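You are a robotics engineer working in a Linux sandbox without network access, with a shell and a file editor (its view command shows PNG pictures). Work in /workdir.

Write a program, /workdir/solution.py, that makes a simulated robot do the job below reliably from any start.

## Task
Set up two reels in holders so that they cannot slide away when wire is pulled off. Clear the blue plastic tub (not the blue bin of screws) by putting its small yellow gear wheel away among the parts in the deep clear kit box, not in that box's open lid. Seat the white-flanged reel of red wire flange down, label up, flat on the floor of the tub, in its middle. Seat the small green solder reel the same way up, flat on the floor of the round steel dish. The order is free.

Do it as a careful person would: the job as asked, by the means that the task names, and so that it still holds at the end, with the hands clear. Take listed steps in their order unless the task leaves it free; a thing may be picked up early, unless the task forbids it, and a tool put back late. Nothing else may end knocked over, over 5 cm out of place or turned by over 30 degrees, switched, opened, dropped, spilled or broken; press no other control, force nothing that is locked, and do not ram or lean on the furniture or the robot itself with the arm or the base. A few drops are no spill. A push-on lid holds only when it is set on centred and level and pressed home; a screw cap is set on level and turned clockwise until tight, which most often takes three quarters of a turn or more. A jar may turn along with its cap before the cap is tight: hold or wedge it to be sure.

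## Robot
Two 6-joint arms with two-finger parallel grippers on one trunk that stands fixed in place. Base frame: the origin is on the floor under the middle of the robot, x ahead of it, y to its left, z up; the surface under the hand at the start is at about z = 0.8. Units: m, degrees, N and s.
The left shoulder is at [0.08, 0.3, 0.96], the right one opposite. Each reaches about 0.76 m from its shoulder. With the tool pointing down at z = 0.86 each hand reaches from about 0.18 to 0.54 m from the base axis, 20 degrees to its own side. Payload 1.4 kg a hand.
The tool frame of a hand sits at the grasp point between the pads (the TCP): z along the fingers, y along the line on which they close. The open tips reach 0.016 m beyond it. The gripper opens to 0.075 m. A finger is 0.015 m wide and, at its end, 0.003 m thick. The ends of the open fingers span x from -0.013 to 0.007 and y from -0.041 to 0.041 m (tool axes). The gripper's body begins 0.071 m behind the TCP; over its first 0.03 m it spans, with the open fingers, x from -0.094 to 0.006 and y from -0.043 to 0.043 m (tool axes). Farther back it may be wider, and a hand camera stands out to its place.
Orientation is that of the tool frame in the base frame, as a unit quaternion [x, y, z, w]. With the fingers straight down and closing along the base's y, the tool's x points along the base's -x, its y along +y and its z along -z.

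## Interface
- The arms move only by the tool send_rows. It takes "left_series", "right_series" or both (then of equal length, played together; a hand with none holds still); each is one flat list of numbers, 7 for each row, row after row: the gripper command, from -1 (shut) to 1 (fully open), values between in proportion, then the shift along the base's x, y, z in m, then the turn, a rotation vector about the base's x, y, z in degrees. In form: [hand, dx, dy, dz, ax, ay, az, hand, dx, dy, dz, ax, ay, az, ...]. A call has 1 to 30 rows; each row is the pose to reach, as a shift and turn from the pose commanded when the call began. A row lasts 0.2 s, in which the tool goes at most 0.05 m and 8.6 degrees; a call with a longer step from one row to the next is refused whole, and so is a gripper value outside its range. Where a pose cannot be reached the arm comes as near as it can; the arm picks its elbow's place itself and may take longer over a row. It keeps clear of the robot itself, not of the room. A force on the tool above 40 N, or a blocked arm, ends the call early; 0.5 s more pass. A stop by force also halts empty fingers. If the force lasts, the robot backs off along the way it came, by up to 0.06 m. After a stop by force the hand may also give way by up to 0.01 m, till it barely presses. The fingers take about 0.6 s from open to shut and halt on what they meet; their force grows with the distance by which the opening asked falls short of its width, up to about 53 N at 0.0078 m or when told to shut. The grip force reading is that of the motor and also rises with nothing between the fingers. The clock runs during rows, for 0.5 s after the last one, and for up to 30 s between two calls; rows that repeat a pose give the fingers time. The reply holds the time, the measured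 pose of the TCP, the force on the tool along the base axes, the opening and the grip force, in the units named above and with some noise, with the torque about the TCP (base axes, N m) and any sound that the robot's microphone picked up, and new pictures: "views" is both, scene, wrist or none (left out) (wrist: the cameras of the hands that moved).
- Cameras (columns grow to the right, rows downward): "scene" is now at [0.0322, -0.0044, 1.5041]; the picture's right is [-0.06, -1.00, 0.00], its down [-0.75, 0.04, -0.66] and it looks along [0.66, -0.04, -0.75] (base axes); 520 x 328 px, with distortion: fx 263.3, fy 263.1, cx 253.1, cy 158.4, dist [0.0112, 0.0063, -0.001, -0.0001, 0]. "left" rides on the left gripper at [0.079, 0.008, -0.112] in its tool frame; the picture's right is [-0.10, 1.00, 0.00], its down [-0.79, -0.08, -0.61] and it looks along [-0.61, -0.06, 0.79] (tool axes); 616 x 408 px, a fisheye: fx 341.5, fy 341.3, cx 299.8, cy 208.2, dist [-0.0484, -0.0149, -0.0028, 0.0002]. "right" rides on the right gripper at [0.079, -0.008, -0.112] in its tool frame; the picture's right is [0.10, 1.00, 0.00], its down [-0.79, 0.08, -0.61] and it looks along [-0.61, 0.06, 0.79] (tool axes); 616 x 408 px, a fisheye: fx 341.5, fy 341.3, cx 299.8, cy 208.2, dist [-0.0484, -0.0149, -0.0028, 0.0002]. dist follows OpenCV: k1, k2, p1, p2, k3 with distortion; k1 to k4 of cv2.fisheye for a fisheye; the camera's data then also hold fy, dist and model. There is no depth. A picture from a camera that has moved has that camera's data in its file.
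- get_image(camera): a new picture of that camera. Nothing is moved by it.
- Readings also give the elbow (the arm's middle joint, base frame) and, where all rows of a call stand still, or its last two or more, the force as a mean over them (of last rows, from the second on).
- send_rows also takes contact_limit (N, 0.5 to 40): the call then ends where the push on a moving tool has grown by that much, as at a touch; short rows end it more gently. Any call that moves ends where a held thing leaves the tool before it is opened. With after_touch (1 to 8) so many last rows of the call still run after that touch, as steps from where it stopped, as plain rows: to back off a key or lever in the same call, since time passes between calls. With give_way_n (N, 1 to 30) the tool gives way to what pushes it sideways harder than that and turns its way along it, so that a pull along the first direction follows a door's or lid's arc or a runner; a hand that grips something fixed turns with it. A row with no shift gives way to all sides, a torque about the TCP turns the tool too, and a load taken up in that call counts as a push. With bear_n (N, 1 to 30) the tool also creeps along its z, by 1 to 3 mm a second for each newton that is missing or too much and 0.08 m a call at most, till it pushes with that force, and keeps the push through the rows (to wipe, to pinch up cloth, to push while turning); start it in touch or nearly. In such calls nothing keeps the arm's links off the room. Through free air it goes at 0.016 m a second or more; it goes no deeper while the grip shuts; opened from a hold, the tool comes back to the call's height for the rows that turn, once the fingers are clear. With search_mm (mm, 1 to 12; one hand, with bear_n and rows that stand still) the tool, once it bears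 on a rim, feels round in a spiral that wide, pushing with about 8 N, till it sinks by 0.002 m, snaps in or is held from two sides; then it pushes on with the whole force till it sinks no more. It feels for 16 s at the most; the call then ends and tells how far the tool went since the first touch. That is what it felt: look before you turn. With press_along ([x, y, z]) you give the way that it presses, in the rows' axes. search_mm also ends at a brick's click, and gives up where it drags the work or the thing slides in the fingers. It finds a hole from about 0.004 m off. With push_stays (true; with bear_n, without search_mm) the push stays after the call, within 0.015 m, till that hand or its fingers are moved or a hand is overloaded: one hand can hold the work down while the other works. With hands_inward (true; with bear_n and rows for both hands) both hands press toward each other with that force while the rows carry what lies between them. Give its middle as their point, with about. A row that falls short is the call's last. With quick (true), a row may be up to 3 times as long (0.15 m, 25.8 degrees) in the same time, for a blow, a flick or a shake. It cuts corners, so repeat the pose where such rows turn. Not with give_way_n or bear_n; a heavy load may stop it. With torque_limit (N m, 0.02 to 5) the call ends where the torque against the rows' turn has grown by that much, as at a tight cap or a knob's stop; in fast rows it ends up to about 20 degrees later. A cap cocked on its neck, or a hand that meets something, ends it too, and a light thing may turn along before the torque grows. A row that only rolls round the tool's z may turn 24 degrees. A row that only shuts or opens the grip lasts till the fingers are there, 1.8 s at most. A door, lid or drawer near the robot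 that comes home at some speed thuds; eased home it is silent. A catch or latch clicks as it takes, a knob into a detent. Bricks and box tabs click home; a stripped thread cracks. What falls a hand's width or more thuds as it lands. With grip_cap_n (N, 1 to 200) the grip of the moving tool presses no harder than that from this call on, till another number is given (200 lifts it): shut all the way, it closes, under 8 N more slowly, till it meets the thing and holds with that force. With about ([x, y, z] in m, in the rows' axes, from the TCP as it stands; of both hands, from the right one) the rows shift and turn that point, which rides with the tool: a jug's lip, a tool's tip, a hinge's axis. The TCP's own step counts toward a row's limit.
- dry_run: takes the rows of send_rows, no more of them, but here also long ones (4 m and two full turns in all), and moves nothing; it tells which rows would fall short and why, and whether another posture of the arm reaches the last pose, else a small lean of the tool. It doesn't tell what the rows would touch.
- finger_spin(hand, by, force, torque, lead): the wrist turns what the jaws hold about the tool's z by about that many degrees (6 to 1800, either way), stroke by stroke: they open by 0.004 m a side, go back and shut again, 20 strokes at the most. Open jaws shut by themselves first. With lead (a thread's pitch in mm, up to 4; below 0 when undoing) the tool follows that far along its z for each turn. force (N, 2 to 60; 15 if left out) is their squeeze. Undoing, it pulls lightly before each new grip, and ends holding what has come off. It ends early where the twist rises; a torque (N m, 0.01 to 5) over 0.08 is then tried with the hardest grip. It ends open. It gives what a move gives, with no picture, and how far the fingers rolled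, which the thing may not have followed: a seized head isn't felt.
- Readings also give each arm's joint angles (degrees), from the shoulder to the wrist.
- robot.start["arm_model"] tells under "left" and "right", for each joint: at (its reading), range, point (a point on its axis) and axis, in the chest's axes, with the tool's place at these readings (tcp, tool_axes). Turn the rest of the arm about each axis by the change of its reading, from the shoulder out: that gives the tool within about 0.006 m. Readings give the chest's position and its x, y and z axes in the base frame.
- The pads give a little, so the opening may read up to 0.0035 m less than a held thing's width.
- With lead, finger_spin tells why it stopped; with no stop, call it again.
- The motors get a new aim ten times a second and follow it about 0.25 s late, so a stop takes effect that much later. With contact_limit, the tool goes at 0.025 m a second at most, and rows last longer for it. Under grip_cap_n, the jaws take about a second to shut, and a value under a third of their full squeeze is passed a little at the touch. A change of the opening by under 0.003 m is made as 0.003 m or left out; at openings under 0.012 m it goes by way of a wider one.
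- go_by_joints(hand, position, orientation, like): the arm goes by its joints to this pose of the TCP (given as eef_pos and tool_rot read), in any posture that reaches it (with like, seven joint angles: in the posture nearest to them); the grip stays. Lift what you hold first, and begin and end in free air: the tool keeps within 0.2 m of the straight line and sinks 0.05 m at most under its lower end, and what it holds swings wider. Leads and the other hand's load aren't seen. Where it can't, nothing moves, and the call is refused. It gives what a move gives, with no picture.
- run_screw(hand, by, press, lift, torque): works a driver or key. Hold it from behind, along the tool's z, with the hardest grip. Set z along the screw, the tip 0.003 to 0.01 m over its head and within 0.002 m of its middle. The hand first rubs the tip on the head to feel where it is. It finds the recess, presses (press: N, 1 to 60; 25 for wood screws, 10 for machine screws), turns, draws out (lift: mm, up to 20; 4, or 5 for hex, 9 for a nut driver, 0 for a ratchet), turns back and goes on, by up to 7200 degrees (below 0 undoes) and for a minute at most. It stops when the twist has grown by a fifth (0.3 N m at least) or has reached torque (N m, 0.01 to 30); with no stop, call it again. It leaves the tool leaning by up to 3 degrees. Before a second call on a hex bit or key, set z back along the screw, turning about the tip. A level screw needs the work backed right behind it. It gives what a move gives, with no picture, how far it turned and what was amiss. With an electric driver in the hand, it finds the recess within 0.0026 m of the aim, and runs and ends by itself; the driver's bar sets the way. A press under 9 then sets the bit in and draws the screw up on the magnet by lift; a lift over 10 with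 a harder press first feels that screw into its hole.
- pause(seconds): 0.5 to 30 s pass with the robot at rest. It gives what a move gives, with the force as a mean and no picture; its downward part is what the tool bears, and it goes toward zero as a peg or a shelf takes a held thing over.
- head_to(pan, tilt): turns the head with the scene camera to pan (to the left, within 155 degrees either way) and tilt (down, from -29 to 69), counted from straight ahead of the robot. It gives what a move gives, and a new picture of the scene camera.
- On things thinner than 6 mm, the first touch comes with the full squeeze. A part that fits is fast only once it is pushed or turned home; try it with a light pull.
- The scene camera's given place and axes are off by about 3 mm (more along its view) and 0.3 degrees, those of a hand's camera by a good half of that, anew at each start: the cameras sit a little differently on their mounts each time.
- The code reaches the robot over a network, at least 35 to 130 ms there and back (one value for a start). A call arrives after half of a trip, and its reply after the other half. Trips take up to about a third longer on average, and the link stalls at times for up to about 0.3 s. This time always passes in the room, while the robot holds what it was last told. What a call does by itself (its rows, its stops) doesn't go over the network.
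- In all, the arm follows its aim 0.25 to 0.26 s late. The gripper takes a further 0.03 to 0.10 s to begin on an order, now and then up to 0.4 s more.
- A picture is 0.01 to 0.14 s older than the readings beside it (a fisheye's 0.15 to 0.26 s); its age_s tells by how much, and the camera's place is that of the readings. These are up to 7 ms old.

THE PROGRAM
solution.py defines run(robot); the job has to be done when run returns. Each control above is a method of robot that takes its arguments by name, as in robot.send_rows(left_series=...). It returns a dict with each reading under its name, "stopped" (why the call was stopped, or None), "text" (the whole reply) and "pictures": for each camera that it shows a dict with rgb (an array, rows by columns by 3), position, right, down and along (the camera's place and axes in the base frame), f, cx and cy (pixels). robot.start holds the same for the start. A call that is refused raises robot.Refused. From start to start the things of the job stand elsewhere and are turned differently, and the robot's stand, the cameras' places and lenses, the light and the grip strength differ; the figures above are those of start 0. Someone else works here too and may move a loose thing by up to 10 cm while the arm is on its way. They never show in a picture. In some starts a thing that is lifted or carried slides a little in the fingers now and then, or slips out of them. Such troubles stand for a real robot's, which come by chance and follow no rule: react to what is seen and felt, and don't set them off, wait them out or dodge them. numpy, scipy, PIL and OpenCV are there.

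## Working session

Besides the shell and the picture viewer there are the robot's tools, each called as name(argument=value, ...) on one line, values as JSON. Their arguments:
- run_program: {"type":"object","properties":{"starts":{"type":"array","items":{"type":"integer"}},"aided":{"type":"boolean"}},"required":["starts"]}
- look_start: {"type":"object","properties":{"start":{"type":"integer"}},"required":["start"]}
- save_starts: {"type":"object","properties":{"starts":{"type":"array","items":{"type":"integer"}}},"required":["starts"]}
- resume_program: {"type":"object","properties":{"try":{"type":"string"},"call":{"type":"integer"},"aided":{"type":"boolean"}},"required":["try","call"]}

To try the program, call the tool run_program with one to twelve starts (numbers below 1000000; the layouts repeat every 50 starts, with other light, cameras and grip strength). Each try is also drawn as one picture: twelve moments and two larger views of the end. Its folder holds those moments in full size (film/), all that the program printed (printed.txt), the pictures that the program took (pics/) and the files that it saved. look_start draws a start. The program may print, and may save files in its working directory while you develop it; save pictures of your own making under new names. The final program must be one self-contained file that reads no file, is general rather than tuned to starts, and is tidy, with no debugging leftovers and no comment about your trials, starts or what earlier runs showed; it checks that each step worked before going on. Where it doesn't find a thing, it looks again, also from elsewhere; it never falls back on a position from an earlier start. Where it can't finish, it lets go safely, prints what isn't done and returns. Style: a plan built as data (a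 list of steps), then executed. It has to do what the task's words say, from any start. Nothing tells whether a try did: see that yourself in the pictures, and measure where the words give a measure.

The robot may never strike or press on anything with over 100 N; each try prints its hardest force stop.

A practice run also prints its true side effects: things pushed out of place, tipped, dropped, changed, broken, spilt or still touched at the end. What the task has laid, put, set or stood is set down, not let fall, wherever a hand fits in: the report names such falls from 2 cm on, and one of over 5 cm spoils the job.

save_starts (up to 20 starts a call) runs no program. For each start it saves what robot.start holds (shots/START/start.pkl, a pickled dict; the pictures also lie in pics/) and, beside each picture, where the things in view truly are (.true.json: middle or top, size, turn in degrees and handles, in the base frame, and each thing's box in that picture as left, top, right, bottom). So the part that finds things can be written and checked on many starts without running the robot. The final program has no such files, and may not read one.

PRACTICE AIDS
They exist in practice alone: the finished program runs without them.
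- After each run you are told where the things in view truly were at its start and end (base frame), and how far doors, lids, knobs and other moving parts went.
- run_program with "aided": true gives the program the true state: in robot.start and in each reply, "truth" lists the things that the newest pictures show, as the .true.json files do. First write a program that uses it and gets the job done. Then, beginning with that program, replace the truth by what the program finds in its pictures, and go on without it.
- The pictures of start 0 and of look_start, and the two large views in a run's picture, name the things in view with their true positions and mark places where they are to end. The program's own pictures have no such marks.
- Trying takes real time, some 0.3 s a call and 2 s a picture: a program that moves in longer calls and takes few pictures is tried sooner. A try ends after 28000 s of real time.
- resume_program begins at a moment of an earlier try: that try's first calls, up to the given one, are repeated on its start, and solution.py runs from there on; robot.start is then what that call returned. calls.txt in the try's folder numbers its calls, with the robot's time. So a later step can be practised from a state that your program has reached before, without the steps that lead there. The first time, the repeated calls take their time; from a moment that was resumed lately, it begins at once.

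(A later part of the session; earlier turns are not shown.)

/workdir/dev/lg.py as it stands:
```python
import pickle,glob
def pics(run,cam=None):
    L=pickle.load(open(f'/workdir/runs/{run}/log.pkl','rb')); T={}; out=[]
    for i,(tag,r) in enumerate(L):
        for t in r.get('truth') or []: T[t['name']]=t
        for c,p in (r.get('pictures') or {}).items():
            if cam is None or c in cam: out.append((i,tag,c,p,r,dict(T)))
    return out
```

```bash
cd /workdir; sed -n 1,300p sol/4_job.py
```

```text
# --------------------------------------------------------------------- steps

@dataclass(frozen=True)
class Step:
    """Take a thing and set it down in a holder."""
    what: str
    kind: Kind
    holder: Kind
    spot: tuple         # where its foot is to be, in the holder's axes
    leeway: float       # how far from there it may end
    over: float         # how high above the spot it clears the holder
    pinch: float        # the height at which the fingers take it
    depth: float        # where that lies along the tool's z
    opening: float      # of the fingers around it
    flat: bool = True   # whether it goes down on a flat floor, or else among other things
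    lean: float = 0.0   # of its axis as it is let go there

    def grasp(self, thing, axes):
        """Where the TCP is to be to take the thing with these tool axes; the tips stay above its foot."""
        place = thing.world([0, 0, self.pinch]) - axes @ [-0.002, 0, self.depth]
        tips = place + axes @ [0.0055, 0, 0.016]
        return place + thing.up * np.maximum(0, -thing.local(tips)[..., 2:])

    def release(self, holder, load, axes):
        """Where the TCP is to be when the held thing rests on the spot."""
        return holder.world(self.spot) + UP * resting_height(self.kind, axes @ load.up)[..., None] - axes @ load.middle

    def levelled(self, axes, load):
        """Tool axes near the given ones in which the held thing has the lean that is due."""
        up = axes @ load.up
        return swing(up, leaning(np.degrees(np.arctan2(up[1], up[0])), self.lean)) @ axes if self.flat else axes

    def holds(self, thing, holder, doubt=0.0):
        """Whether a thing, as seen, is where this step is to bring it."""
        off = holder.local(thing.foot) - self.spot
        if not self.flat:
            return holder.covers(thing.foot, doubt - 0.012) and off[2] < 0.025
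        return np.hypot(*off[:2]) < self.leeway + doubt and abs(off[2]) < 0.009 and thing.lean < 6


def pose_cost(hand, terrain, places, axes, gap, rise):
    """How awkward tool poses are, together with those that much above them."""
    points = places[:, None] + hand_points(gap) @ axes.transpose(0, 2, 1)
    back = terrain.room(places[:, None] + BACK @ axes.transpose(0, 2, 1), 0.03)
    touching = np.maximum(0, -np.c_[terrain.room(points, 0.002), back].min(axis=1) - 0.001)
    close = sum(ramp(terrain.room(points, margin), 0.008, -0.004).sum(axis=1) for margin in (0.006, 0.012, 0.02))
    return (hand.strain(places, axes) + hand.strain(places + UP * rise, axes)
            + 1000 * touching + 0.05 * close + 0.3 * terrain.risk(points).sum(axis=1))


def best_release(hand, step, holder, load, terrain):
    """The cost and the tool axes of the best way to set a held thing down."""
    heading = hand.arm.heading(holder.world(step.spot))
    if step.flat:
        start = step.levelled(tool_axes(heading, 20), load)
        axes = turn(np.arange(-180, 180, 5)[:, None] * UP) @ start
        cost = 10 * (axes @ load.up @ turn(UP * heading)[:, 0]) ** 2     # a lying reel is best left crosswise
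    else:
        axes = tool_axes(*grid(heading + np.arange(-60, 61, 10), np.arange(20, 71, 5), np.arange(-90, 91, 15)))
        cost = 6 * (1 - (axes @ load.up)[:, 2])
    cost = cost + pose_cost(hand, terrain, step.release(holder, load, axes), axes, step.opening, 0.7 * step.over)
    return cost.min(), axes[cost.argmin()]


def best_grasp(hand, step, thing, holder, terrain):
    """The cost and the tool axes of the best way to take a thing, with setting it down in mind."""
    options = []
    for tilt in range(-60 if step.holder is BARE else 10, 61, 5):
        axes = swing(UP, thing.up) @ tool_axes(hand.arm.heading(thing.foot) + np.arange(-180, 180, 5), tilt)
        places = step.grasp(thing, axes)
        cost = (pose_cost(hand, terrain, places, axes, step.opening, 0.04) + ((abs(tilt) - 15) / 20) ** 2
                + (axes[:, 2, 1] / 0.25) ** 2)
        if not hand.parked:
            cost += 0.05 * np.linalg.norm(turn_between(hand.axes, axes), axis=1)
        best = cost.argmin()
        load = replace(thing, foot=(thing.foot - places[best]) @ axes[best], axes=axes[best].T @ thing.axes)
        later = best_release(hand, step, holder, load, terrain)[0] if step.flat else 0
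        options.append((cost[best] + later, axes[best]))
    return cheapest(options)


def best_drag(hand, thing, terrain):
    """The cost and the tool axes of the best way to put the shut fingertips on top of a thing."""
    heading, tilt = grid(hand.arm.heading(thing.foot) + np.arange(-90, 91, 10), np.arange(10, 46, 5))
    axes = tool_axes(heading, tilt)
    cost = pose_cost(hand, terrain, thing.world(HUB) - axes @ TIPS, axes, 0, 0.03) + ((tilt - 10) / 20) ** 2
    return cost.min(), axes[cost.argmin()]


def best_peek(hand, place, side, askance, distance, terrain):
    """The cost, the TCP and the tool axes of the best way to look at a place, so many degrees off one of its sides."""
    axes = tool_axes(*grid(np.arange(-180, 180, 15), np.arange(0, 61, 10), np.arange(-180, 180, 15)))
    eye, sight = hand.camera[0], hand.camera[1] @ unit([0, -0.25, 1])
    amiss = abs(np.degrees(np.arccos(np.clip(-axes @ sight @ side, -1, 1))) - askance)
    axes, amiss = axes[amiss < 25], amiss[amiss < 25]
    places = place - axes @ (eye + distance * sight)
    cost = pose_cost(hand, terrain, places, axes, OPEN, 0) + (amiss / 10) ** 2
    return cost.min(), places[cost.argmin()], axes[cost.argmin()]


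def cheapest(options):
    """The option with the least cost, which is its first item."""
    return min(options, key=lambda option: option[0])


class Bench:
    """What has been seen on the bench."""

    def __init__(self):
        self.things, self.clutter = {}, None

    def __getitem__(self, kind):
        return self.things[kind]

    def terrain(self, without=None):
        return Terrain([thing for kind, thing in self.things.items() if kind is not without], self.clutter)

    def holder_at(self, place, margin=0.0):
        """The holder that stands at a place, if any."""
        return next((self[kind] for kind in FLOORS if kind in self.things and self[kind].covers(place, margin)), None)

    def is_free(self, step):
        """Whether no other thing is seen in a step's holder."""
        return not any(kind in LOOSE and kind is not step.kind and self[step.holder].covers(thing.foot)
                       for kind, thing in self.things.items() if step.holder in self.things)

    def bare_spot(self, near):
        """A place not far from another that is well within reach and clear of all things."""
        places = np.c_[tuple(grid(np.arange(0.35, 0.5, 0.01), np.arange(-0.3, 0.31, 0.01), [TABLE]))]
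        worth = np.minimum(self.terrain().bareness(places), 0.1) - 0.1 * np.linalg.norm(places - near, axis=1)
        return Thing(BARE, places[worth.argmax()])

    def add(self, thing):
        """Enter a thing that the head may have taken for clutter."""
        self.things[thing.kind] = thing
        row, column = Terrain.cells(thing.middle)
        cv2.circle(self.clutter, (int(column), int(row)), int((thing.kind.size[0] / 2 + 0.035) / Terrain.STEP), 0, -1)

    def locate(self, view, kind, around, span, last=None):
        """The best match for a thing within a span around a place, or None."""
        if kind is DISH:
            return find_dish(view, around, span)
        if kind is BOX and view.fisheye and last:
            box = refine(view, last)
            return box if box.score > 0.62 else best_of([box] + [refine(view, b) for b in shiftings(view, last, 0.012)])
        if kind in FIXTURES:
            return best_of(matches(view, kind, last.foot[2] if last else TABLE, around, span, last))
        solid = Terrain([self[fixed] for fixed in (SUPPLY, BOX) if fixed in self.things])
        found = [thing for thing in matches(view, kind, TABLE, around, span, last) if solid.room(thing.foot, 0) > -0.025]
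        for holder in (self[fixed] for fixed in FLOORS if fixed in self.things):
            if holder.covers(around, span) and (holder.kind is not BOX or kind is GEAR):
                inside = matches(view.into(holder), kind, holder.foot[2] + FLOORS[holder.kind], holder.foot,
                                 max(holder.kind.size) / 2, last if last and holder.covers(last.middle) else None)
                inside = best_of([thing for thing in inside if holder.covers(thing.middle)])
                if inside:
                    found = [inside] + [thing for thing in found if not holder.covers(thing.middle, 0.01)]
        return best_of([thing for thing in found if apart(thing.foot, around) < span])

    def scan(self, view, before):
        """Take from a view of the head camera the things that aren't known yet."""
        for kind in FIXTURES + LOOSE:
            if kind not in self.things:
                last = before.get(kind)
                thing = self.locate(view, kind, (0.3, 0.0, TABLE), 0.65 if kind in FIXTURES else 0.56, last)
                if thing:
                    self.things[kind] = thing
        if self.clutter is None:
            view.hide([thing.world(np.vstack([points, points * [1, 1, 0]]))
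                       for thing in self.things.values() for points in thing.kind.solids], 2)
            self.clutter = Terrain.clutter_in(view)


class Job:
    """The robot at work."""
    HEAD_POSES = ((0, 54), (-25, 50), (25, 50), (0, 66))
    TOO_AWKWARD = 25
    TRIES = 5
    OVERLOOK = 0.022    # how high above a holder's rim a camera has to be to see what is in it

    def __init__(self, robot):
        self.robot, self.bench = robot, Bench()
        self.hands = [Hand(robot, side) for side in ("left", "right")]
        self.last_seen = {}
        self.origin = None      # the tool's pose in which the held thing was taken

    # ---- looking

    def survey(self, needed):
        """Find the things with the head camera, from several head poses if those needed don't show."""
        self.clear_hands()
        self.last_seen.update(self.bench.things)
        self.bench = Bench()
        for pan, tilt in self.HEAD_POSES:
            view = View(self.robot.head_to(pan=pan, tilt=tilt)["pictures"]["scene"])
            view.hide([hand.hull() for hand in self.hands], 2)
            self.bench.scan(view, self.last_seen)
            if all(kind in self.bench.things for kind in needed):
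                return

    def peek(self, place, sides, askance, distance):
        """Aim the better hand's camera at a place, so many degrees off one of some sides. Gives the hand."""
        terrain = self.bench.terrain()
        cost, tcp, axes, hand = cheapest((*best_peek(hand, place, side, askance, distance, terrain), hand)
                                         for hand in self.hands for side in sides)
        if cost > self.TOO_AWKWARD:
            raise Stuck("no hand can get a look")
        self.clear_hands(but=hand)
        hand.opening = OPEN
        hand.travel(tcp, axes, terrain)
        return hand

    def search(self, kind):
        """Look for a thing with the hands' cameras: where it was seen, in the holders, all over the bench."""
        places = [things[kind].foot for things in (self.bench.things, self.last_seen) if kind in things]
        places += [self.bench[holder].foot for holder in FLOORS if holder in self.bench.things and kind in LOOSE]
        places += [(x, y, TABLE) for x in (0.38, 0.58) for y in (0, -0.28, 0.28)]
        for place in places:
            with suppress(Stuck):
                hand = self.peek(at_height(place, TABLE), [UP], 0 if kind is GEAR else 35, 0.26)
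                view, holder = hand.look(), self.bench.holder_at(place)
                if holder and holder.kind is not kind:
                    self.see(hand, view, holder.kind)
                thing = self.bench.locate(hand.align(view), kind, place, 0.18)
                if thing:
                    return self.bench.add(thing)
        raise Stuck(f"the {kind.name} is nowhere to be seen")

    def find(self, *kinds):
        for kind in kinds:
            if kind not in self.bench.things:
                self.search(kind)

    def see(self, hand, view, kind, upright=False):
        """Find a thing again in a hand's view; one that is known to stand upright tells how the tool truly lies."""
        last = self.bench[kind]
        thing = self.bench.locate(view, kind, last.foot, 0.14, last)
        if not thing:
            raise Stuck(f"the {kind.name} doesn't show in the {hand.side} hand's camera")
        if thing.up @ last.up < 0:
            thing = thing.flipped()
        self.bench.things[kind] = hand.level_by(thing) if upright or kind is TUB else thing
        return self.bench[kind]

    def see_loose(self, hand, kind):
        """Look at a thing that lies on the bench or in a holder."""
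        view, last = hand.look(), self.bench[kind]
        holder = self.bench.holder_at(last.middle, kind.size[0] / 2)
        if holder:
            now = self.see(hand, view.without([last.world(kind.solids[0])]), holder.kind)
            view = hand.align(view)
            last = self.bench.things[kind] = replace(last, foot=last.foot + now.foot - holder.foot)
            if kind is GEAR and now.kind is TUB and hidden(view.into(now), last):
                return last
        if last.lean > 40 and abs(last.up @ unit(view.eye - last.middle)) > 0.89:    # a flange hides the rest
            return last
        thing = self.see(hand, view, kind, upright=not holder and kind is not GEAR)
        if kind is GEAR or thing.lean < 3:
            self.bench.things[kind] = replace(thing, axes=np.eye(3))
        return self.bench[kind]

    def inspect(self, kind):
        """Look a reel's flange in the face. Gives the reel with the labelled flange as its top."""
        reel = self.bench[kind]
        hand = self.peek(reel.middle, [up for up in (reel.up, -reel.up) if up[2] > -0.4], 42, 0.2)
        reel = self.see_loose(hand, kind)
        view = hand.look().into(self.bench.holder_at(reel.middle))
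        reel = reel if (view.eye - reel.middle) @ reel.up > 0 else reel.flipped()
        return reel if label_shows(view, reel) else reel.flipped()

    def see_held(self, hand, view):
        """Find how the held thing lies in the fingers; it may have slid or tipped in them."""
        def match(start):
            return fit(view, start, FAR_TO_NEAR, lean=8, rise=0.006, slide=0.006)

        held = match(hand.held)
        if held.kind in REELS and held.support < 0.4:
            starts = shiftings(view, hand.held, 0.008) + leanings(hand.held, 20)
            held = max([held, *map(match, starts)], key=lambda thing: thing.support)
        if held.score > 0.6 * held.kind.sure:
            hand.hold(held)
        self.last_seen[held.kind] = hand.held

    def see_holder(self, hand, kind):
        """Look at the held thing and at the holder under it."""
        view = hand.look()
        self.see_held(hand, view.into(self.bench[kind]))
        if kind is not BARE:
            self.see(hand, view.without([hand.held.world(hand.load.kind.solids[0])], 3), kind)
        return self.bench[kind]

    # ---- moving things

    def clear_hands(self, but=None):
        for hand in 2 * self.hands:     # a hand that is stopped on its way gets a second go
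            if hand is not but:
                with suppress(Stuck):
                    hand.park(self.bench.terrain())
```

```bash
cd /workdir; sed -n 301,560p sol/4_job.py
```

```text
    def approach(self, step):
        """Bring the better hand over the thing, following it if it moves. Gives the hand and its axes."""
        hands = self.hands
        for _ in range(7):
            thing, terrain = self.bench[step.kind], self.bench.terrain(step.kind)
            tub = self.bench.holder_at(thing.foot)
            cornered = step.kind is GEAR and tub and tub.kind is TUB and not tub.covers(thing.foot, -0.028)
            cost, axes, hand = cheapest((*(best_drag(hand, thing, terrain) if cornered else
                                           best_grasp(hand, step, thing, self.bench[step.holder], terrain)), hand)
                                        for hand in hands)
            if cost > self.TOO_AWKWARD:
                raise Stuck(f"no hand can get at the {step.kind.name}")
            self.clear_hands(but=hand)
            hand.opening = 0 if cornered else step.opening
            hover = hand.within_reach(step.grasp(thing, axes) + UP * 0.06 - 0.008 * unit(axes[:, 2] * [1, 1, 0]), axes)
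            arrived = len(hands) == 1 and apart(hover, hand.place) < 0.03
            if arrived and np.linalg.norm(turn_between(hand.axes, axes)) < 15:
                if not cornered:
                    return hand, axes
                self.drag(hand, step.kind, axes, tub.foot)
            else:
                hand.travel(hover, axes, self.bench.terrain())
            self.see_loose(hand, step.kind)
            hands = [hand]
        raise Stuck(f"the {step.kind.name} doesn't stay where it can be taken")

    def drag(self, hand, kind, axes, goal):
        """Press the shut fingertips lightly on a thing and draw it to a place."""
        hand.set_opening(0)
        thing = self.bench[kind]
        way = at_height(goal - thing.foot, 0)
        touch = thing.world(HUB) + 0.003 * unit(way) - axes @ TIPS
        hand.settle(touch + UP * 0.03, axes, (0.002, 0.001, 0.006))
        hand.creep(touch + UP * 0.005, axes)
        hand.touch_down(0.009)
        hand.creep(hand.place + way, axes, bearing=True)
        self.bench.things[kind] = replace(thing, foot=thing.foot + way)
        hand.rise(touch[2] + 0.04)

    def straddle(self, hand, step, axes):
        """Line the open fingers up over the thing and lower them around it."""
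        slack = (step.opening - step.kind.size[0]) / 2
        thing, above = self.bench[step.kind], unit(UP - axes[2, 1] * axes[:, 1])

        def miss():
            nonlocal thing
            last, thing = thing, self.see_loose(hand, step.kind)
            if apart(last.foot, thing.foot) > 0.012:
                raise Moved(f"the {step.kind.name} has moved")
            return step.grasp(thing, axes) - hand.place

        for _ in range(5):
            hand.settle(step.grasp(thing, axes) + above * 0.03, axes, (0.003, 0.25 * slack, 0.005))
            if abs(miss() @ axes[:, 1]) < 0.35 * slack:
                break
        last_bit = 0.005 if step.kind is GEAR else 0.0
        for _ in range(4):
            free = hand.creep(step.grasp(thing, axes) + UP * last_bit, axes)
            off = miss()
            if abs(off @ axes[:, 1]) > slack + 0.001:
                raise Moved(f"the {step.kind.name} isn't between the fingers")
            if off[2] > -last_bit - 0.003 and apart(off, (0, 0)) < 0.004:
                if last_bit:
                    hand.touch_down(0.003 - off[2])
                return
            if not free:
                break
        raise Stuck(f"the fingers don't go down around the {step.kind.name}")

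    def pick(self, hand, step):
        """Shut the fingers on the thing, lift it a little and see how it is held."""
        hand.set_opening(0)
        if abs(hand.gap - step.kind.size[0]) > 0.006:
            hand.set_opening(step.opening)
            raise Stuck(f"the fingers missed the {step.kind.name}")
        thing = self.last_seen[step.kind] = self.bench.things.pop(step.kind)
        self.origin = hand.place, hand.axes
        hand.hold(thing)
        hand.rise(hand.place[2] + 0.008)
        self.see_held(hand, hand.look().into(self.bench.holder_at(thing.middle)))

    def carry(self, hand, step):
        """Bring the held thing over its spot, following the holder if it moves. Gives the tool's axes."""
        for _ in range(4):
            holder, terrain = self.bench[step.holder], self.bench.terrain()
            cost, axes = best_release(hand, step, holder, hand.load, terrain)
            if cost > self.TOO_AWKWARD:
                raise Stuck(f"the hand can't get at the {step.holder.name}")
            hand.travel(step.release(holder, hand.load, axes) + UP * step.over, axes, terrain)
            hand.rise(hand.place[2] + holder.top[2] + self.OVERLOOK - hand.eye[2])
            if apart(self.see_holder(hand, step.holder).foot, holder.foot) < 0.02:
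                return best_release(hand, step, self.bench[step.holder], hand.load, self.bench.terrain())[1]
        raise Stuck(f"the {step.holder.name} keeps moving")

    def put(self, hand, step, axes):
        """Lower the held thing onto its spot, looking on the way, till it rests there."""
        def goal(rise):
            return hand.within_reach(step.release(self.bench[step.holder], hand.load, axes) + UP * rise, axes)

        def look():
            if hand.eye[2] > self.bench[step.holder].top[2] + self.OVERLOOK:
                self.see_holder(hand, step.holder)

        within, play = 0.25 * step.leeway, 0.008 if step.flat and step.holder is not BARE else 0.02
        for rise in (step.over - 0.006, 0.009):
            for _ in range(4):
                axes = step.levelled(axes, hand.load)
                if rise < 0.02 and hand.place[2] > goal(rise)[2] + 0.008:
                    if not hand.creep(goal(rise), axes):
                        break
                else:
                    hand.settle(goal(rise), axes, (within, within, 0.004))
                look()
                askew = np.linalg.norm(turn_between(hand.axes, step.levelled(hand.axes, hand.load)))
                if not step.flat or (apart(goal(rise), hand.place) < 1.5 * within and askew < 2.5):
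                    break
        hand.touch_down(hand.place[2] - goal(0)[2] + 0.75 * play)
        look()
        if hand.place[2] - goal(0)[2] > play:
            raise Stuck(f"the {step.kind.name} doesn't go down into the {step.holder.name}")

    def let_go(self, hand, step):
        """Open the fingers around the thing that has been set down and lift them clear."""
        self.bench.things[step.kind], hand.load = hand.held, None
        hand.set_opening(step.opening)
        hand.rise(hand.place[2] + 0.035)
        hand.rise(hand.place[2] + self.bench[step.holder].top[2] + 2.5 * self.OVERLOOK - hand.eye[2])

    def check(self, hand, step):
        """Make sure that the thing rests where it should: with the hand's camera, else from elsewhere."""
        try:
            self.see_loose(hand, step.kind)
        except Stuck:
            self.survey((step.kind, step.holder))
            self.find(step.holder, step.kind)
        if not step.holds(self.bench[step.kind], self.bench[step.holder]):
            raise Stuck(f"the {step.kind.name} didn't come to rest in its place")

    def put_back(self, hand, step):
        """Set the held thing down where it was taken."""
        place, axes = self.origin
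        hand.travel(place + UP * 0.04, axes, self.bench.terrain())
        hand.settle(place + UP * 0.04, axes, (0.002, 0.002, 0.005))
        hand.creep(place + UP * 0.006, axes)
        hand.touch_down(hand.place[2] - place[2] + 0.004)
        self.let_go(hand, step)

    def transfer(self, step):
        """Take the thing to its spot, unless a close look shows that it is there. Gives the hand."""
        for _ in range(3):
            hand, axes = self.approach(step)
            if step.holds(self.bench[step.kind], self.bench[step.holder]):
                return hand
            try:
                self.straddle(hand, step, axes)
            except Moved:
                hand.rise(self.bench[step.kind].top[2] + 0.05)
                continue
            self.pick(hand, step)
            self.put(hand, step, self.carry(hand, step))
            self.let_go(hand, step)
            return hand
        raise Stuck(f"the {step.kind.name} keeps moving")

    def set_right(self, step):
        """Stand a reel that has fallen over label up on the bare bench; if need be, lay it down handily first."""
        def cost(errand, reel):
            return min(best_grasp(hand, errand, reel, self.bench[BARE], self.bench.terrain(step.kind))[0]
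                       for hand in self.hands)

        stand = replace(step, holder=BARE, spot=(0, 0, 0), leeway=0.02, over=0.03, lean=8)
        lay = replace(stand, lean=80)
        for _ in range(4):
            reel = self.bench.things[step.kind] = self.inspect(step.kind)
            if reel.lean < 40:
                return
            self.bench.things[BARE] = self.bench.bare_spot(reel.middle)
            _, errand, self.bench.things[step.kind] = cheapest(
                (cost(errand, way) + 8 * (errand is lay), errand, way)
                for errand, way in ((stand, reel), (lay, reel), (lay, reel.flipped())))
            self.transfer(errand)
        raise Stuck(f"the {step.kind.name} doesn't stay on its flange")

    # ---- the plan

    def carry_out(self, step, again):
        """One try at a step. After a mishap the thing may be anywhere and any way up."""
        self.find(step.holder, step.kind)
        if not step.flat and step.holds(self.bench[step.kind], self.bench[step.holder]):
            return
        if again:
            self.search(step.kind)
            if step.kind in REELS:
                self.set_right(step)
        self.check(self.transfer(step), step)

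    def recover(self, step):
        """Leave both hands empty and clear of all things after a try that failed."""
        for hand in self.hands:
            with suppress(Stuck, self.robot.Refused):
                if hand.load:
                    self.put_back(hand, step)
            with suppress(Stuck, self.robot.Refused):
                if hand.load:
                    hand.touch_down(0.04)
                    self.let_go(hand, step)
            hand.rise(TABLE + 0.13)

    def still_holds(self, step):
        """Whether nothing that the head sees speaks against a step that was done."""
        thing, holder = self.bench.things.get(step.kind), self.bench.things.get(step.holder)
        return not (thing and holder) or thing.score < 0.62 or step.holds(thing, holder, doubt=0.012)

    def work(self, plan):
        """Try the steps till all are done and still hold. Gives those that aren't done, with the reason."""
        due, tries = {step: "not begun" for step in plan}, {step: 0 for step in plan}
        while True:
            self.survey([step.holder for step in plan] + [step.kind for step in due])
            due.update({step: "it didn't stay there" for step in plan if step not in due and not self.still_holds(step)})
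            ready = [step for step in plan if step in due and tries[step] < self.TRIES and self.bench.is_free(step)]
            if not ready:
                return due
            step = ready[0]
            tries[step] += 1
            try:
                self.carry_out(step, again=tries[step] > 1)
                del due[step]
            except (Stuck, self.robot.Refused) as trouble:
                print(f"{step.what}, try {tries[step]}: {trouble}")
                due[step] = str(trouble)
                self.recover(step)


PLAN = [
    Step("gear wheel in the kit box", GEAR, BOX, spot=(-0.042, -0.033, BOX_FLOOR), leeway=0.012, over=0.034,
         pinch=0.002, depth=0.016, opening=0.038, flat=False),
    Step("wire reel in the tub", WIRE, TUB, spot=(0, 0, TUB_FLOOR), leeway=0.005, over=0.044,
         pinch=0.0436, depth=-0.002, opening=OPEN),
    Step("solder reel in the dish", SOLDER, DISH, spot=(0, 0, DISH_FLOOR), leeway=0.015, over=0.028,
         pinch=0.0255, depth=-0.002, opening=0.064),
]


def run(robot):
    undone = Job(robot).work(PLAN)
    for step, reason in undone.items():
        print(f"not done: {step.what} ({reason})")
    if not undone:
        print("all done")
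```

```bash
cd /workdir; ls; ls runs 2>/dev/null | tail -10; cat dev/ev.sh dev/tr.sh; cat dev/lv.py dev/v.py; dev/ev.sh 019_start14 170 471 | head -120
```

```text
dev
pics
runs
shots
sol
solution.py
start0
tmp
017_start14
017_start5
018_start13
018_start14
019_start13
019_start14
019_start15
019_start16
019_start17
019_start4
#!/bin/bash
# ev.sh run from to : events only
W=400 /workdir/dev/tr.sh $1 $2 $3 | grep -v "^ *[0-9]* [lr] n=" | sed -E 's/ skew=\[[^]]*\]//; s/ tit=\[[^]]*\]//; s/power supply [^;]*; //' | cut -c1-${WW:-170}
#!/bin/bash
# tr.sh run from to : compact trace
d=$(ls -d /workdir/runs/*$1 | tail -1)
grep -v "n=1 d=\[0. 0. 0.\]" $d/trace.txt | awk -v a=${2:-0} -v b=${3:-9999} '$1>=a && $1<=b' | sed -E "s/ +/ /g; s/\[ /[/g; s/ \]/]/g; s/\. / /g; s/\.\]/]/g; s/ t=[0-9.]+//; s/ g=[0-9.]+//; s/\{'contact_limit': 12\}/CL/; s/top_in_tool/tit/; s/ lean=0.0//" | cut -c1-${W:-200}
# helpers: load a hand view from a run as the program saw it
exec(open('/workdir/dev/vt.py').read())
_C={}
def load(run):
    if run not in _C: _C[run]=pickle.load(open(glob.glob(f'/workdir/runs/*{run}')[-1]+'/log.pkl','rb'))
    return _C[run]
KK={k.name:k for k in NAMES.values()}
def hview(run,i):
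    name,k,rep,ex=load(run)[i]; v=View(list(rep['pictures'].values())[0]); v.eye,v.axes=ex['eye'],ex['axes']
    v.hide([ex['place']+p@ex['tool'].T for p in hand_parts(ex['gap'])])
    if ex['fits']: v.eye,v.axes=ex['fits'][-1][6:8]
    return v,[(Thing(KK[f[0]],f[1],f[2]),Thing(KK[f[0]],f[3],f[4],f[5])) for f in ex['fits']]
def truth(rep): return {NAMES[t['name']]:t for t in rep.get('truth',[]) if t['name'] in NAMES}
# v.py run cols scale idx... : pictures at log indices with the best fits drawn (scale<0: no overlay; crop WxH via env C)
exec(open('/workdir/dev/vt.py').read())
import os
run=glob.glob(f'/workdir/runs/*{sys.argv[1]}')[-1]; L=pickle.load(open(run+'/log.pkl','rb'))
K={k.name:k for k in NAMES.values()}; ims=[]; sc=float(sys.argv[3]); C=os.environ.get('C')
for i in map(int,sys.argv[4:]):
    name,k,rep,ex=L[i]; c,p=list(rep['pictures'].items())[0]; v=View(p); best={}
    for f in ex.get('fits',[]):
        if f[0] not in best or f[5]>best[f[0]][5]: best[f[0]]=f
    im=cv2.resize(np.clip(v.rgb[:,:,::-1]*200,0,255).astype(np.uint8),None,fx=abs(sc),fy=abs(sc),interpolation=cv2.INTER_CUBIC); A=[]
    for n,f in best.items():
        v.eye,v.axes=f[6],f[7]
        for pts,nn,a,b in Outline(v,Thing(K[n],f[3],f[4])).borders():
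            uv=(v.project(pts)+.5)*abs(sc)-.5; A.append(uv)
            if sc>0:
                for u in uv: cv2.circle(im,(int(u[0]*4),int(u[1]*4)),3,(0,255,255) if a!='yellow' else (255,0,0),-1,cv2.LINE_AA,2)
    if C:
        x0,y0,x1,y1=[int(int(t)*abs(sc)) for t in C.split(',')]; im=im[y0:y1,x0:x1].copy()
    ims.append(label(im,f'{i} '+' '.join(f'{n[:4]} {f[5]:.2f}' for n,f in best.items())))
H,W=max(i.shape[0] for i in ims),max(i.shape[1] for i in ims)
mont([cv2.copyMakeBorder(i,0,H-i.shape[0],0,W-i.shape[1],0) for i in ims],int(sys.argv[2]))
173 held s=0.72 top=[-0.9 -0.1 -4.3] up=[-19.6 -0.4 -53.8] foot=[530.9 181.2 851.5] lean=0.9
173 see dish s=0.38/0.00 at=[532 188 793.3] moved=[3 5 -6.7]
173 best_release left cost=0.6 head=-5 tilt=20 roll=-1
173 == put
180 held s=0.69 top=[-1.5 -0.2 -3] up=[-19.3 -0.2 -54] foot=[533.3 187.8 827.6] lean=0.4
180 see dish s=0.42/0.00 at=[529 187 796.7] moved=[-3 -1 3.3]
184 held s=0.66 top=[-1.8 -0.3 -3.1] up=[-18.1 -0.5 -54.4] foot=[529.9 187.6 818.5] lean=1.3
184 see dish s=0.38/0.00 at=[522 188 793.3] moved=[-7 1 -3.3]
187 held s=0.64 top=[-2.1 -0.2 -2.2] up=[-18.3 -1 -54.3] foot=[522.3 188.8 814.6] lean=1.0
187 see dish s=0.41/0.00 at=[509 183 806.7] moved=[-13 -5 13.3]
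191 held s=0.70 top=[-1.2 -0.5 -3.4] up=[-19.1 -0.7 -54] foot=[505.3 182.6 828.1] lean=1.3
191 see dish s=0.42/0.00 at=[504 184 810] moved=[-5 1 3.3]
194 held s=0.71 top=[-2.2 -0.1 -2.4] up=[-18.5 -0.7 -54.2] foot=[509.8 181.7 811] lean=1.0
194 see dish s=0.39/0.00 at=[503 183 806.7] moved=[-1 -1 -3.3]
194 == let_go
202 == check
204 see dish s=0.46/0.00 at=[532 188 793.3] moved=[29 5 -13.3]
204 see solder reel s=0.77/0.78 at=[508 181.9 808.2] moved=[-30.9 -4.8 10.6] lean=0.7
204 !! solder reel in the dish, try 1: the solder reel didn't come to rest in its place
212 SURVEY kit box [704.1 -86.6 806.7] 0.72; tub [472.6 -74.5 804.3] 0.86; dish [527 183 800] 0.70; solder reel [504 179.5 814] 0.67; gear wheel [670 -94.2 844.7] 0.84
212 == search
212 == peek
215 see dish s=0.45/0.00 at=[530 188 796.7] moved=[3 5 -3.3]
215 == set_right
215 == inspect
215 == peek
218 see dish s=0.48/0.00 at=[507 191 810] moved=[-23 3 13.3]
218 see solder reel s=0.79/0.79 at=[507.9 183.6 807.7] moved=[23.2 -3.2 -15.5] lean=0.8
220 INSPECT mid=[507.9 183.6 820.9] up=[0 0 100]
220 == approach
220 best_grasp left cost=14.0 head=-15 tilt=15 roll=0
220 best_grasp right cost=14.7 head=47 tilt=55 roll=0
225 see dish s=0.54/0.00 at=[510 190 810] moved=[3 -1 0]
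225 see solder reel s=0.80/0.81 at=[507.9 183.9 809] moved=[-3 1.3 1.3] lean=0.5
225 best_grasp left cost=12.1 head=-15 tilt=15 roll=0
225 == straddle
233 see dish s=0.48/0.00 at=[507 189 810] moved=[-3 -1 0]
233 see solder reel s=0.76/0.74 at=[507.6 182.7 809.7] moved=[2.8 -0.2 0.7] lean=0.5
239 see dish s=0.35/0.00 at=[502 186 810] moved=[-5 -3 0]
239 see solder reel s=0.69/0.56 at=[508.7 181.2 809.3] moved=[6.1 1.5 -0.4] lean=1.1
239 == pick
246 held s=0.65 top=[-3.7 0.1 -4.6] up=[-13.2 -0.4 -55.8] foot=[507.4 182.8 819.5] lean=0.7
246 == carry
246 best_release left cost=0.7 head=-16 tilt=13 roll=-2
253 held s=0.71 top=[-2.7 0.3 -6] up=[-14.2 -0.3 -55.5] foot=[503.9 185.1 858.7] lean=0.4
253 see dish s=0.45/0.00 at=[509 189 810] moved=[7 3 0]
253 best_release left cost=0.9 head=-5 tilt=14 roll=-1
253 == put
261 held s=0.69 top=[-3.3 -0 -5.6] up=[-14 -0.3 -55.6] foot=[509.7 188.7 844.4] lean=0.3
261 see dish s=0.41/0.00 at=[508 184 810] moved=[-1 -5 0]
266 held s=0.66 top=[-3.3 -0 -5.6] up=[-13.3 -0.4 -55.7] foot=[508.7 183.7 832.3] lean=0.7
266 see dish s=0.41/0.00 at=[507 183 810] moved=[-1 -1 0]
269 held s=0.65 top=[-3.9 -0.1 -4.4] up=[-13.2 0.4 -55.8] foot=[510.1 182.9 809.7] lean=1.0
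269 see dish s=0.36/0.00 at=[504 182 806.7] moved=[-3 -1 -3.3]
269 == let_go
277 == check
279 see dish s=0.51/0.00 at=[529 187 796.7] moved=[25 5 -10]
279 see solder reel s=0.77/0.79 at=[509.3 187.1 809.7] moved=[-25.8 -0.8 10] lean=0.5
279 !! solder reel in the dish, try 2: the solder reel didn't come to rest in its place
288 SURVEY kit box [704.2 -86.6 806.7] 0.71; tub [472.8 -74.3 804.3] 0.85; dish [527 183 800] 0.69; solder reel [505.1 183.6 814] 0.67; gear wheel [670.1 -93.9 844.7] 0.8
288 == search
288 == peek
291 see dish s=0.47/0.00 at=[526 188 800] moved=[-1 5 0]
291 == set_right
291 == inspect
291 == peek
294 see dish s=0.49/0.00 at=[509 191 806.7] moved=[-17 3 6.7]
294 see solder reel s=0.77/0.79 at=[509.2 188 807.4] moved=[17 -2.8 -8.9] lean=0.7
296 INSPECT mid=[509.2 188 820.6] up=[0 0 100]
296 == approach
296 best_grasp left cost=10.1 head=-14 tilt=15 roll=0
296 best_grasp right cost=10.6 head=42 tilt=55 roll=-0
301 see dish s=0.57/0.00 at=[512 192 810] moved=[3 1 3.3]
301 see solder reel s=0.78/0.84 at=[509.1 188 808.8] moved=[-3.1 -0.9 -1.9] lean=0.4
301 best_grasp left cost=12.3 head=-14 tilt=15 roll=-0
301 == straddle
310 see dish s=0.46/0.00 at=[509 191 810] moved=[-3 -1 0]
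310 see solder reel s=0.77/0.78 at=[509.2 187.5 809.7] moved=[3.1 0.5 0.8] lean=0.5
316 see dish s=0.36/0.00 at=[504 188 810] moved=[-5 -3 0]
316 see solder reel s=0.73/0.61 at=[509.5 187 809.7] moved=[5.4 2.4 0] lean=1.2
316 == pick
324 held s=0.69 top=[-2.4 0.1 -3.4] up=[-13.8 -0.2 -55.6] foot=[508.6 186.9 821.9] lean=1.0
324 == carry
324 best_release left cost=0.4 head=-20 tilt=14 roll=-1
331 held s=0.76 top=[-0.9 -0.1 -4.5] up=[-14.8 -0.4 -55.4] foot=[504.3 189.5 856.1] lean=0.5
331 see dish s=0.44/0.00 at=[509 191 810] moved=[5 3 0]
331 best_release left cost=0.5 head=-10 tilt=15 roll=-2
331 == put
338 held s=0.72 top=[-1.1 -0.2 -4.5] up=[-14.6 -0.1 -55.4] foot=[510.7 191.4 847] lean=0.4
338 see dish s=0.42/0.00 at=[510 188 810] moved=[1 -3 0]
342 held s=0.71 top=[-1.6 0.1 -4.4] up=[-14.2 0 -55.5] foot=[510.8 189.7 832.1] lean=0.3
342 see dish s=0.43/0.00 at=[507 185 810] moved=[-3 -3 0]
345 held s=0.69 top=[-1.7 0.1 -4.3] up=[-14.1 -0.1 -55.5] foot=[507.8 184.1 829.7] lean=0.1
345 see dish s=0.42/0.00 at=[506 186 810] moved=[-1 1 0]
348 held s=0.70 top=[-2.1 0.1 -3.5] up=[-13.9 0.2 -55.6] foot=[509.6 183.6 809.7] lean=0.6
348 see dish s=0.38/0.00 at=[507 185 803.3] moved=[1 -1 -6.7]
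348 == let_go
356 == check
358 see dish s=0.51/0.00 at=[526 188 800] moved=[19 3 -3.3]
358 see solder reel s=0.75/0.83 at=[509.7 184 809.7] moved=[-19 -2.6 3.3] lean=0.9
358 !! solder reel in the dish, try 3: the solder reel didn't come to rest in its place
367 SURVEY kit box [704.2 -86.6 806.7] 0.72; tub [472.6 -74.3 804.3] 0.87; dish [527 183 800] 0.69; solder reel [508.5 182.6 809.7] 0.68; gear wheel [669.9 -93.6 844.7] 0
367 == search
367 == peek
370 see dish s=0.48/0.00 at=[526 188 800] moved=[-1 5 0]
370 == set_right
370 == inspect
370 == peek
373 see dish s=0.47/0.00 at=[507 193 810] moved=[-19 5 10]
373 see solder reel s=0.78/0.83 at=[509.7 185.8 807.9] moved=[19.6 -5.2 -11.6] lean=0.8
375 INSPECT mid=[509.7 185.8 821.1] up=[0 0 100]
375 == approach
375 best_grasp left cost=13.7 head=-14 tilt=15 roll=-0
375 best_grasp right cost=14.4 head=42 tilt=55 roll=-0
379 see dish s=0.57/0.00 at=[524 188 800] moved=[17 -5 -10]
379 see solder reel s=0.77/0.81 at=[509.6 186.1 808.8] moved=[-17.2 5.3 10.9] lean=0.3
379 best_grasp left cost=2.1 head=-14 tilt=15 roll=-0
379 == check
381 see dish s=0.59/0.00 at=[525 189 800] moved=[1 1 0]
381 see solder reel s=0.77/0.85 at=[509.5 186 808.7] moved=[-1.1 -1 -0.1] lean=0.3
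```

```bash
cd /workdir; cat dev/vt.py | head -60; cat dev/rec.py; python3 dev/v.py 019_start14 2 1.5 173 187 204 218 225 379
```

```text
import sys,time,pickle,json,glob
sys.path.insert(0,'/workdir/dev')
exec(''.join(open(f).read() for f in sorted(glob.glob('/workdir/sol/[0-9]_*.py'))))
from lg import pics
np.set_printoptions(precision=1,suppress=True,linewidth=200)
NAMES={'wire reel':WIRE,'solder reel':SOLDER,'gear wheel':GEAR,'plastic cell tub':TUB,'steel parts dish':DISH,'deep kit box':BOX,'bench power supply':SUPPLY}
def true_thing(t):
    k=NAMES[t['name']]; yaw=t['yaw']+(180 if k is BOX else 90 if k is SUPPLY else 0)
    return Thing(k,np.array(t['centre'][:2]+[t['foot_top_z'][0]]),turn(UP*yaw))
def show(view,things,sc=2,crop=True,size=None,hid=True):
    im=np.clip(view.rgb[:,:,::-1]*200,0,255).astype(np.uint8)
    if hid: im[view.open==0]=im[view.open==0]//2+np.uint8([60,0,60])
    im=cv2.resize(im,None,fx=sc,fy=sc,interpolation=cv2.INTER_CUBIC); A=[]
    for th in things:
        if th is None: continue
        for pts,n,a,b in Outline(view,th).borders():
            uv=(view.project(pts)+.5)*sc-.5; A.append(uv)
            for u in uv: cv2.circle(im,(int(u[0]*4),int(u[1]*4)),3,(0,255,255) if a!='yellow' else (255,0,0),-1,cv2.LINE_AA,2)
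    if size:
        A=np.vstack(A) if A else np.array([[im.shape[1]/2,im.shape[0]/2]]); c=(A.min(0)+A.max(0))/2
        im=cv2.getRectSubPix(im,size,(float(int(c[0]))+.5*(1-size[0]%2),float(int(c[1]))+.5*(1-size[1]%2)))
    return im
def mont(ims,cols,f='/workdir/tmp/m.png'):
    ims=list(ims)
    while len(ims)%cols: ims.append(ims[0]*0)
    cv2.imwrite(f,np.vstack([np.hstack(ims[i:i+cols]) for i in range(0,len(ims),cols)]))
def label(im,s): cv2.putText(im,s,(3,14),0,.45,(0,0,255),1,cv2.LINE_AA); return im
def toolof(r,h): return np.array(r[h+'_eef_pos']),Rotation.from_quat(r[h+'_tool_rot']).as_matrix()
Kind.__repr__=lambda k:k.name


# ---- dev recording (not part of the final program)
import pickle as _pk, traceback as _tb, time as _time
_run = run
np.set_printoptions(precision=1, suppress=True, linewidth=220)
_LOG = []; _TXT = []
def _say(s): _TXT.append(f"{len(_LOG)-1:3d} {s}")
class _Rec:
    def __init__(s, robot):
        s._r = robot; s.start = robot.start; s.Refused = robot.Refused; _LOG.append(("start", {}, robot.start, {}))
    def __getattr__(s, name):
        f = getattr(s._r, name)
        def call(**k):
            rep = f(**k); _LOG.append((name, k, rep, {})); return rep
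        return call
def _wrap(cls, name, after):
    f = getattr(cls, name)
    def g(*a, **k):
        return after(f, *a, **k)
    setattr(cls, name, g)
def _send(f, h, poses, **o):
    p0 = h.place
    try: return f(h, poses, **o)
    finally:
        r = h.reading; want = poses[-1][0]
        _say(f"{h.side[0]} t={r['t']:.1f} n={len(poses)} d={want*1000} w={poses[-1][1]} err={(h.place-p0-want)*1000} at={h.place*1000} F={np.array(r[h.side+'_wrist_force'])} gap={h.gap*1000:.1f} g={r[h.side+'_grip_force']} {'BEAR' if 'bear_n' in o else 'CL' if o else ''} {r['stopped'] or ''} {[k for k in r if 'reach' in k] or ''}")
_wrap(Hand, "send", _send)
def _look(f, h):
    v = f(h); _LOG[-1][3].update(side=h.side, eye=v.eye.copy(), axes=v.axes.copy(), place=h.place, tool=h.axes, gap=h.gap, fits=[]); return v
_wrap(Hand, "look", _look)
_fit0 = fit
def fit(view, start, reaches, *a, **k):
    t = _fit0(view, start, reaches, *a, **k)
    if t.kind.name != "fingers":
        _LOG[-1][3].setdefault("fits", []).append((t.kind.name, start.foot, start.axes, t.foot, t.axes, t.score, view.eye.copy(), view.axes.copy()))
    return t
def _see(f, job, hand, view, kind, *a, **k):
    last = job.bench.things[kind]; t = f(job, hand, view, kind, *a, **k)
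    _say(f"   see {kind.name} s={t.score:.2f}/{t.support:.2f} at={t.foot*1000} moved={(t.foot-last.foot)*1000} lean={t.lean:.1f} skew={turn_between(np.eye(3), hand.skew)} top_in_tool={(t.top-hand.place)@hand.axes*1000}"); return t
_wrap(Job, "see", _see)
def _held(f, job, hand, view):
    f(job, hand, view); _say(f"   held s={hand.load.score:.2f} top={hand.load.top*1000} up={hand.load.up*57.3} foot={hand.held.foot*1000} lean={hand.held.lean:.1f}")
_wrap(Job, "see_held", _held)
def _survey(f, job, *a, **k):
    f(job, *a, **k); _say("SURVEY " + "; ".join(f"{k.name} {t.foot*1000} {t.score:.2f}" for k, t in job.bench.things.items()))
_wrap(Job, "survey", _survey)
def _insp(f, job, kind):
    t = f(job, kind); _LOG[-1][3].setdefault("fits", []).append((t.kind.name, t.foot, t.axes, t.foot, t.axes, t.score, _LOG[-1][3]["eye"], _LOG[-1][3]["axes"])); _say(f"   INSPECT mid={t.middle*1000} up={t.up*100}"); return t
_wrap(Job, "inspect", _insp)
def _phase(n):
    def g(f, *a, **k):
        _say("== " + n); return f(*a, **k)
    return g
for _n in ("approach", "drag", "straddle", "pick", "carry", "put", "let_go", "check", "search", "put_back", "inspect", "peek", "set_right"): _wrap(Job, _n, _phase(_n))
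def _desc(name):
    f = globals()[name]
    def g(hand, *a):
        c, A = f(hand, *a)
        import inspect
        if inspect.stack()[1].function != "best_grasp":
            e = Rotation.from_matrix(A).as_euler("ZYZ", degrees=True); _say(f"   {name} {hand.side} cost={c:.1f} head={e[0]:.0f} tilt={180-e[1]:.0f} roll={e[2]:.0f}")
        return c, A
    globals()[name] = g
_desc("best_grasp"); _desc("best_drag"); _desc("best_release")
_print = print
def print(*a): _say("!! " + " ".join(map(str, a))); _print(len(_LOG) - 1, *a)
def run(robot):
    try: _run(_Rec(robot))
    except Exception: _say(_tb.format_exc()); _print(_tb.format_exc()[-900:])
    finally:
        _pk.dump(_LOG, open("log.pkl", "wb")); open("trace.txt", "w").write("\n".join(_TXT) + "\n")
```

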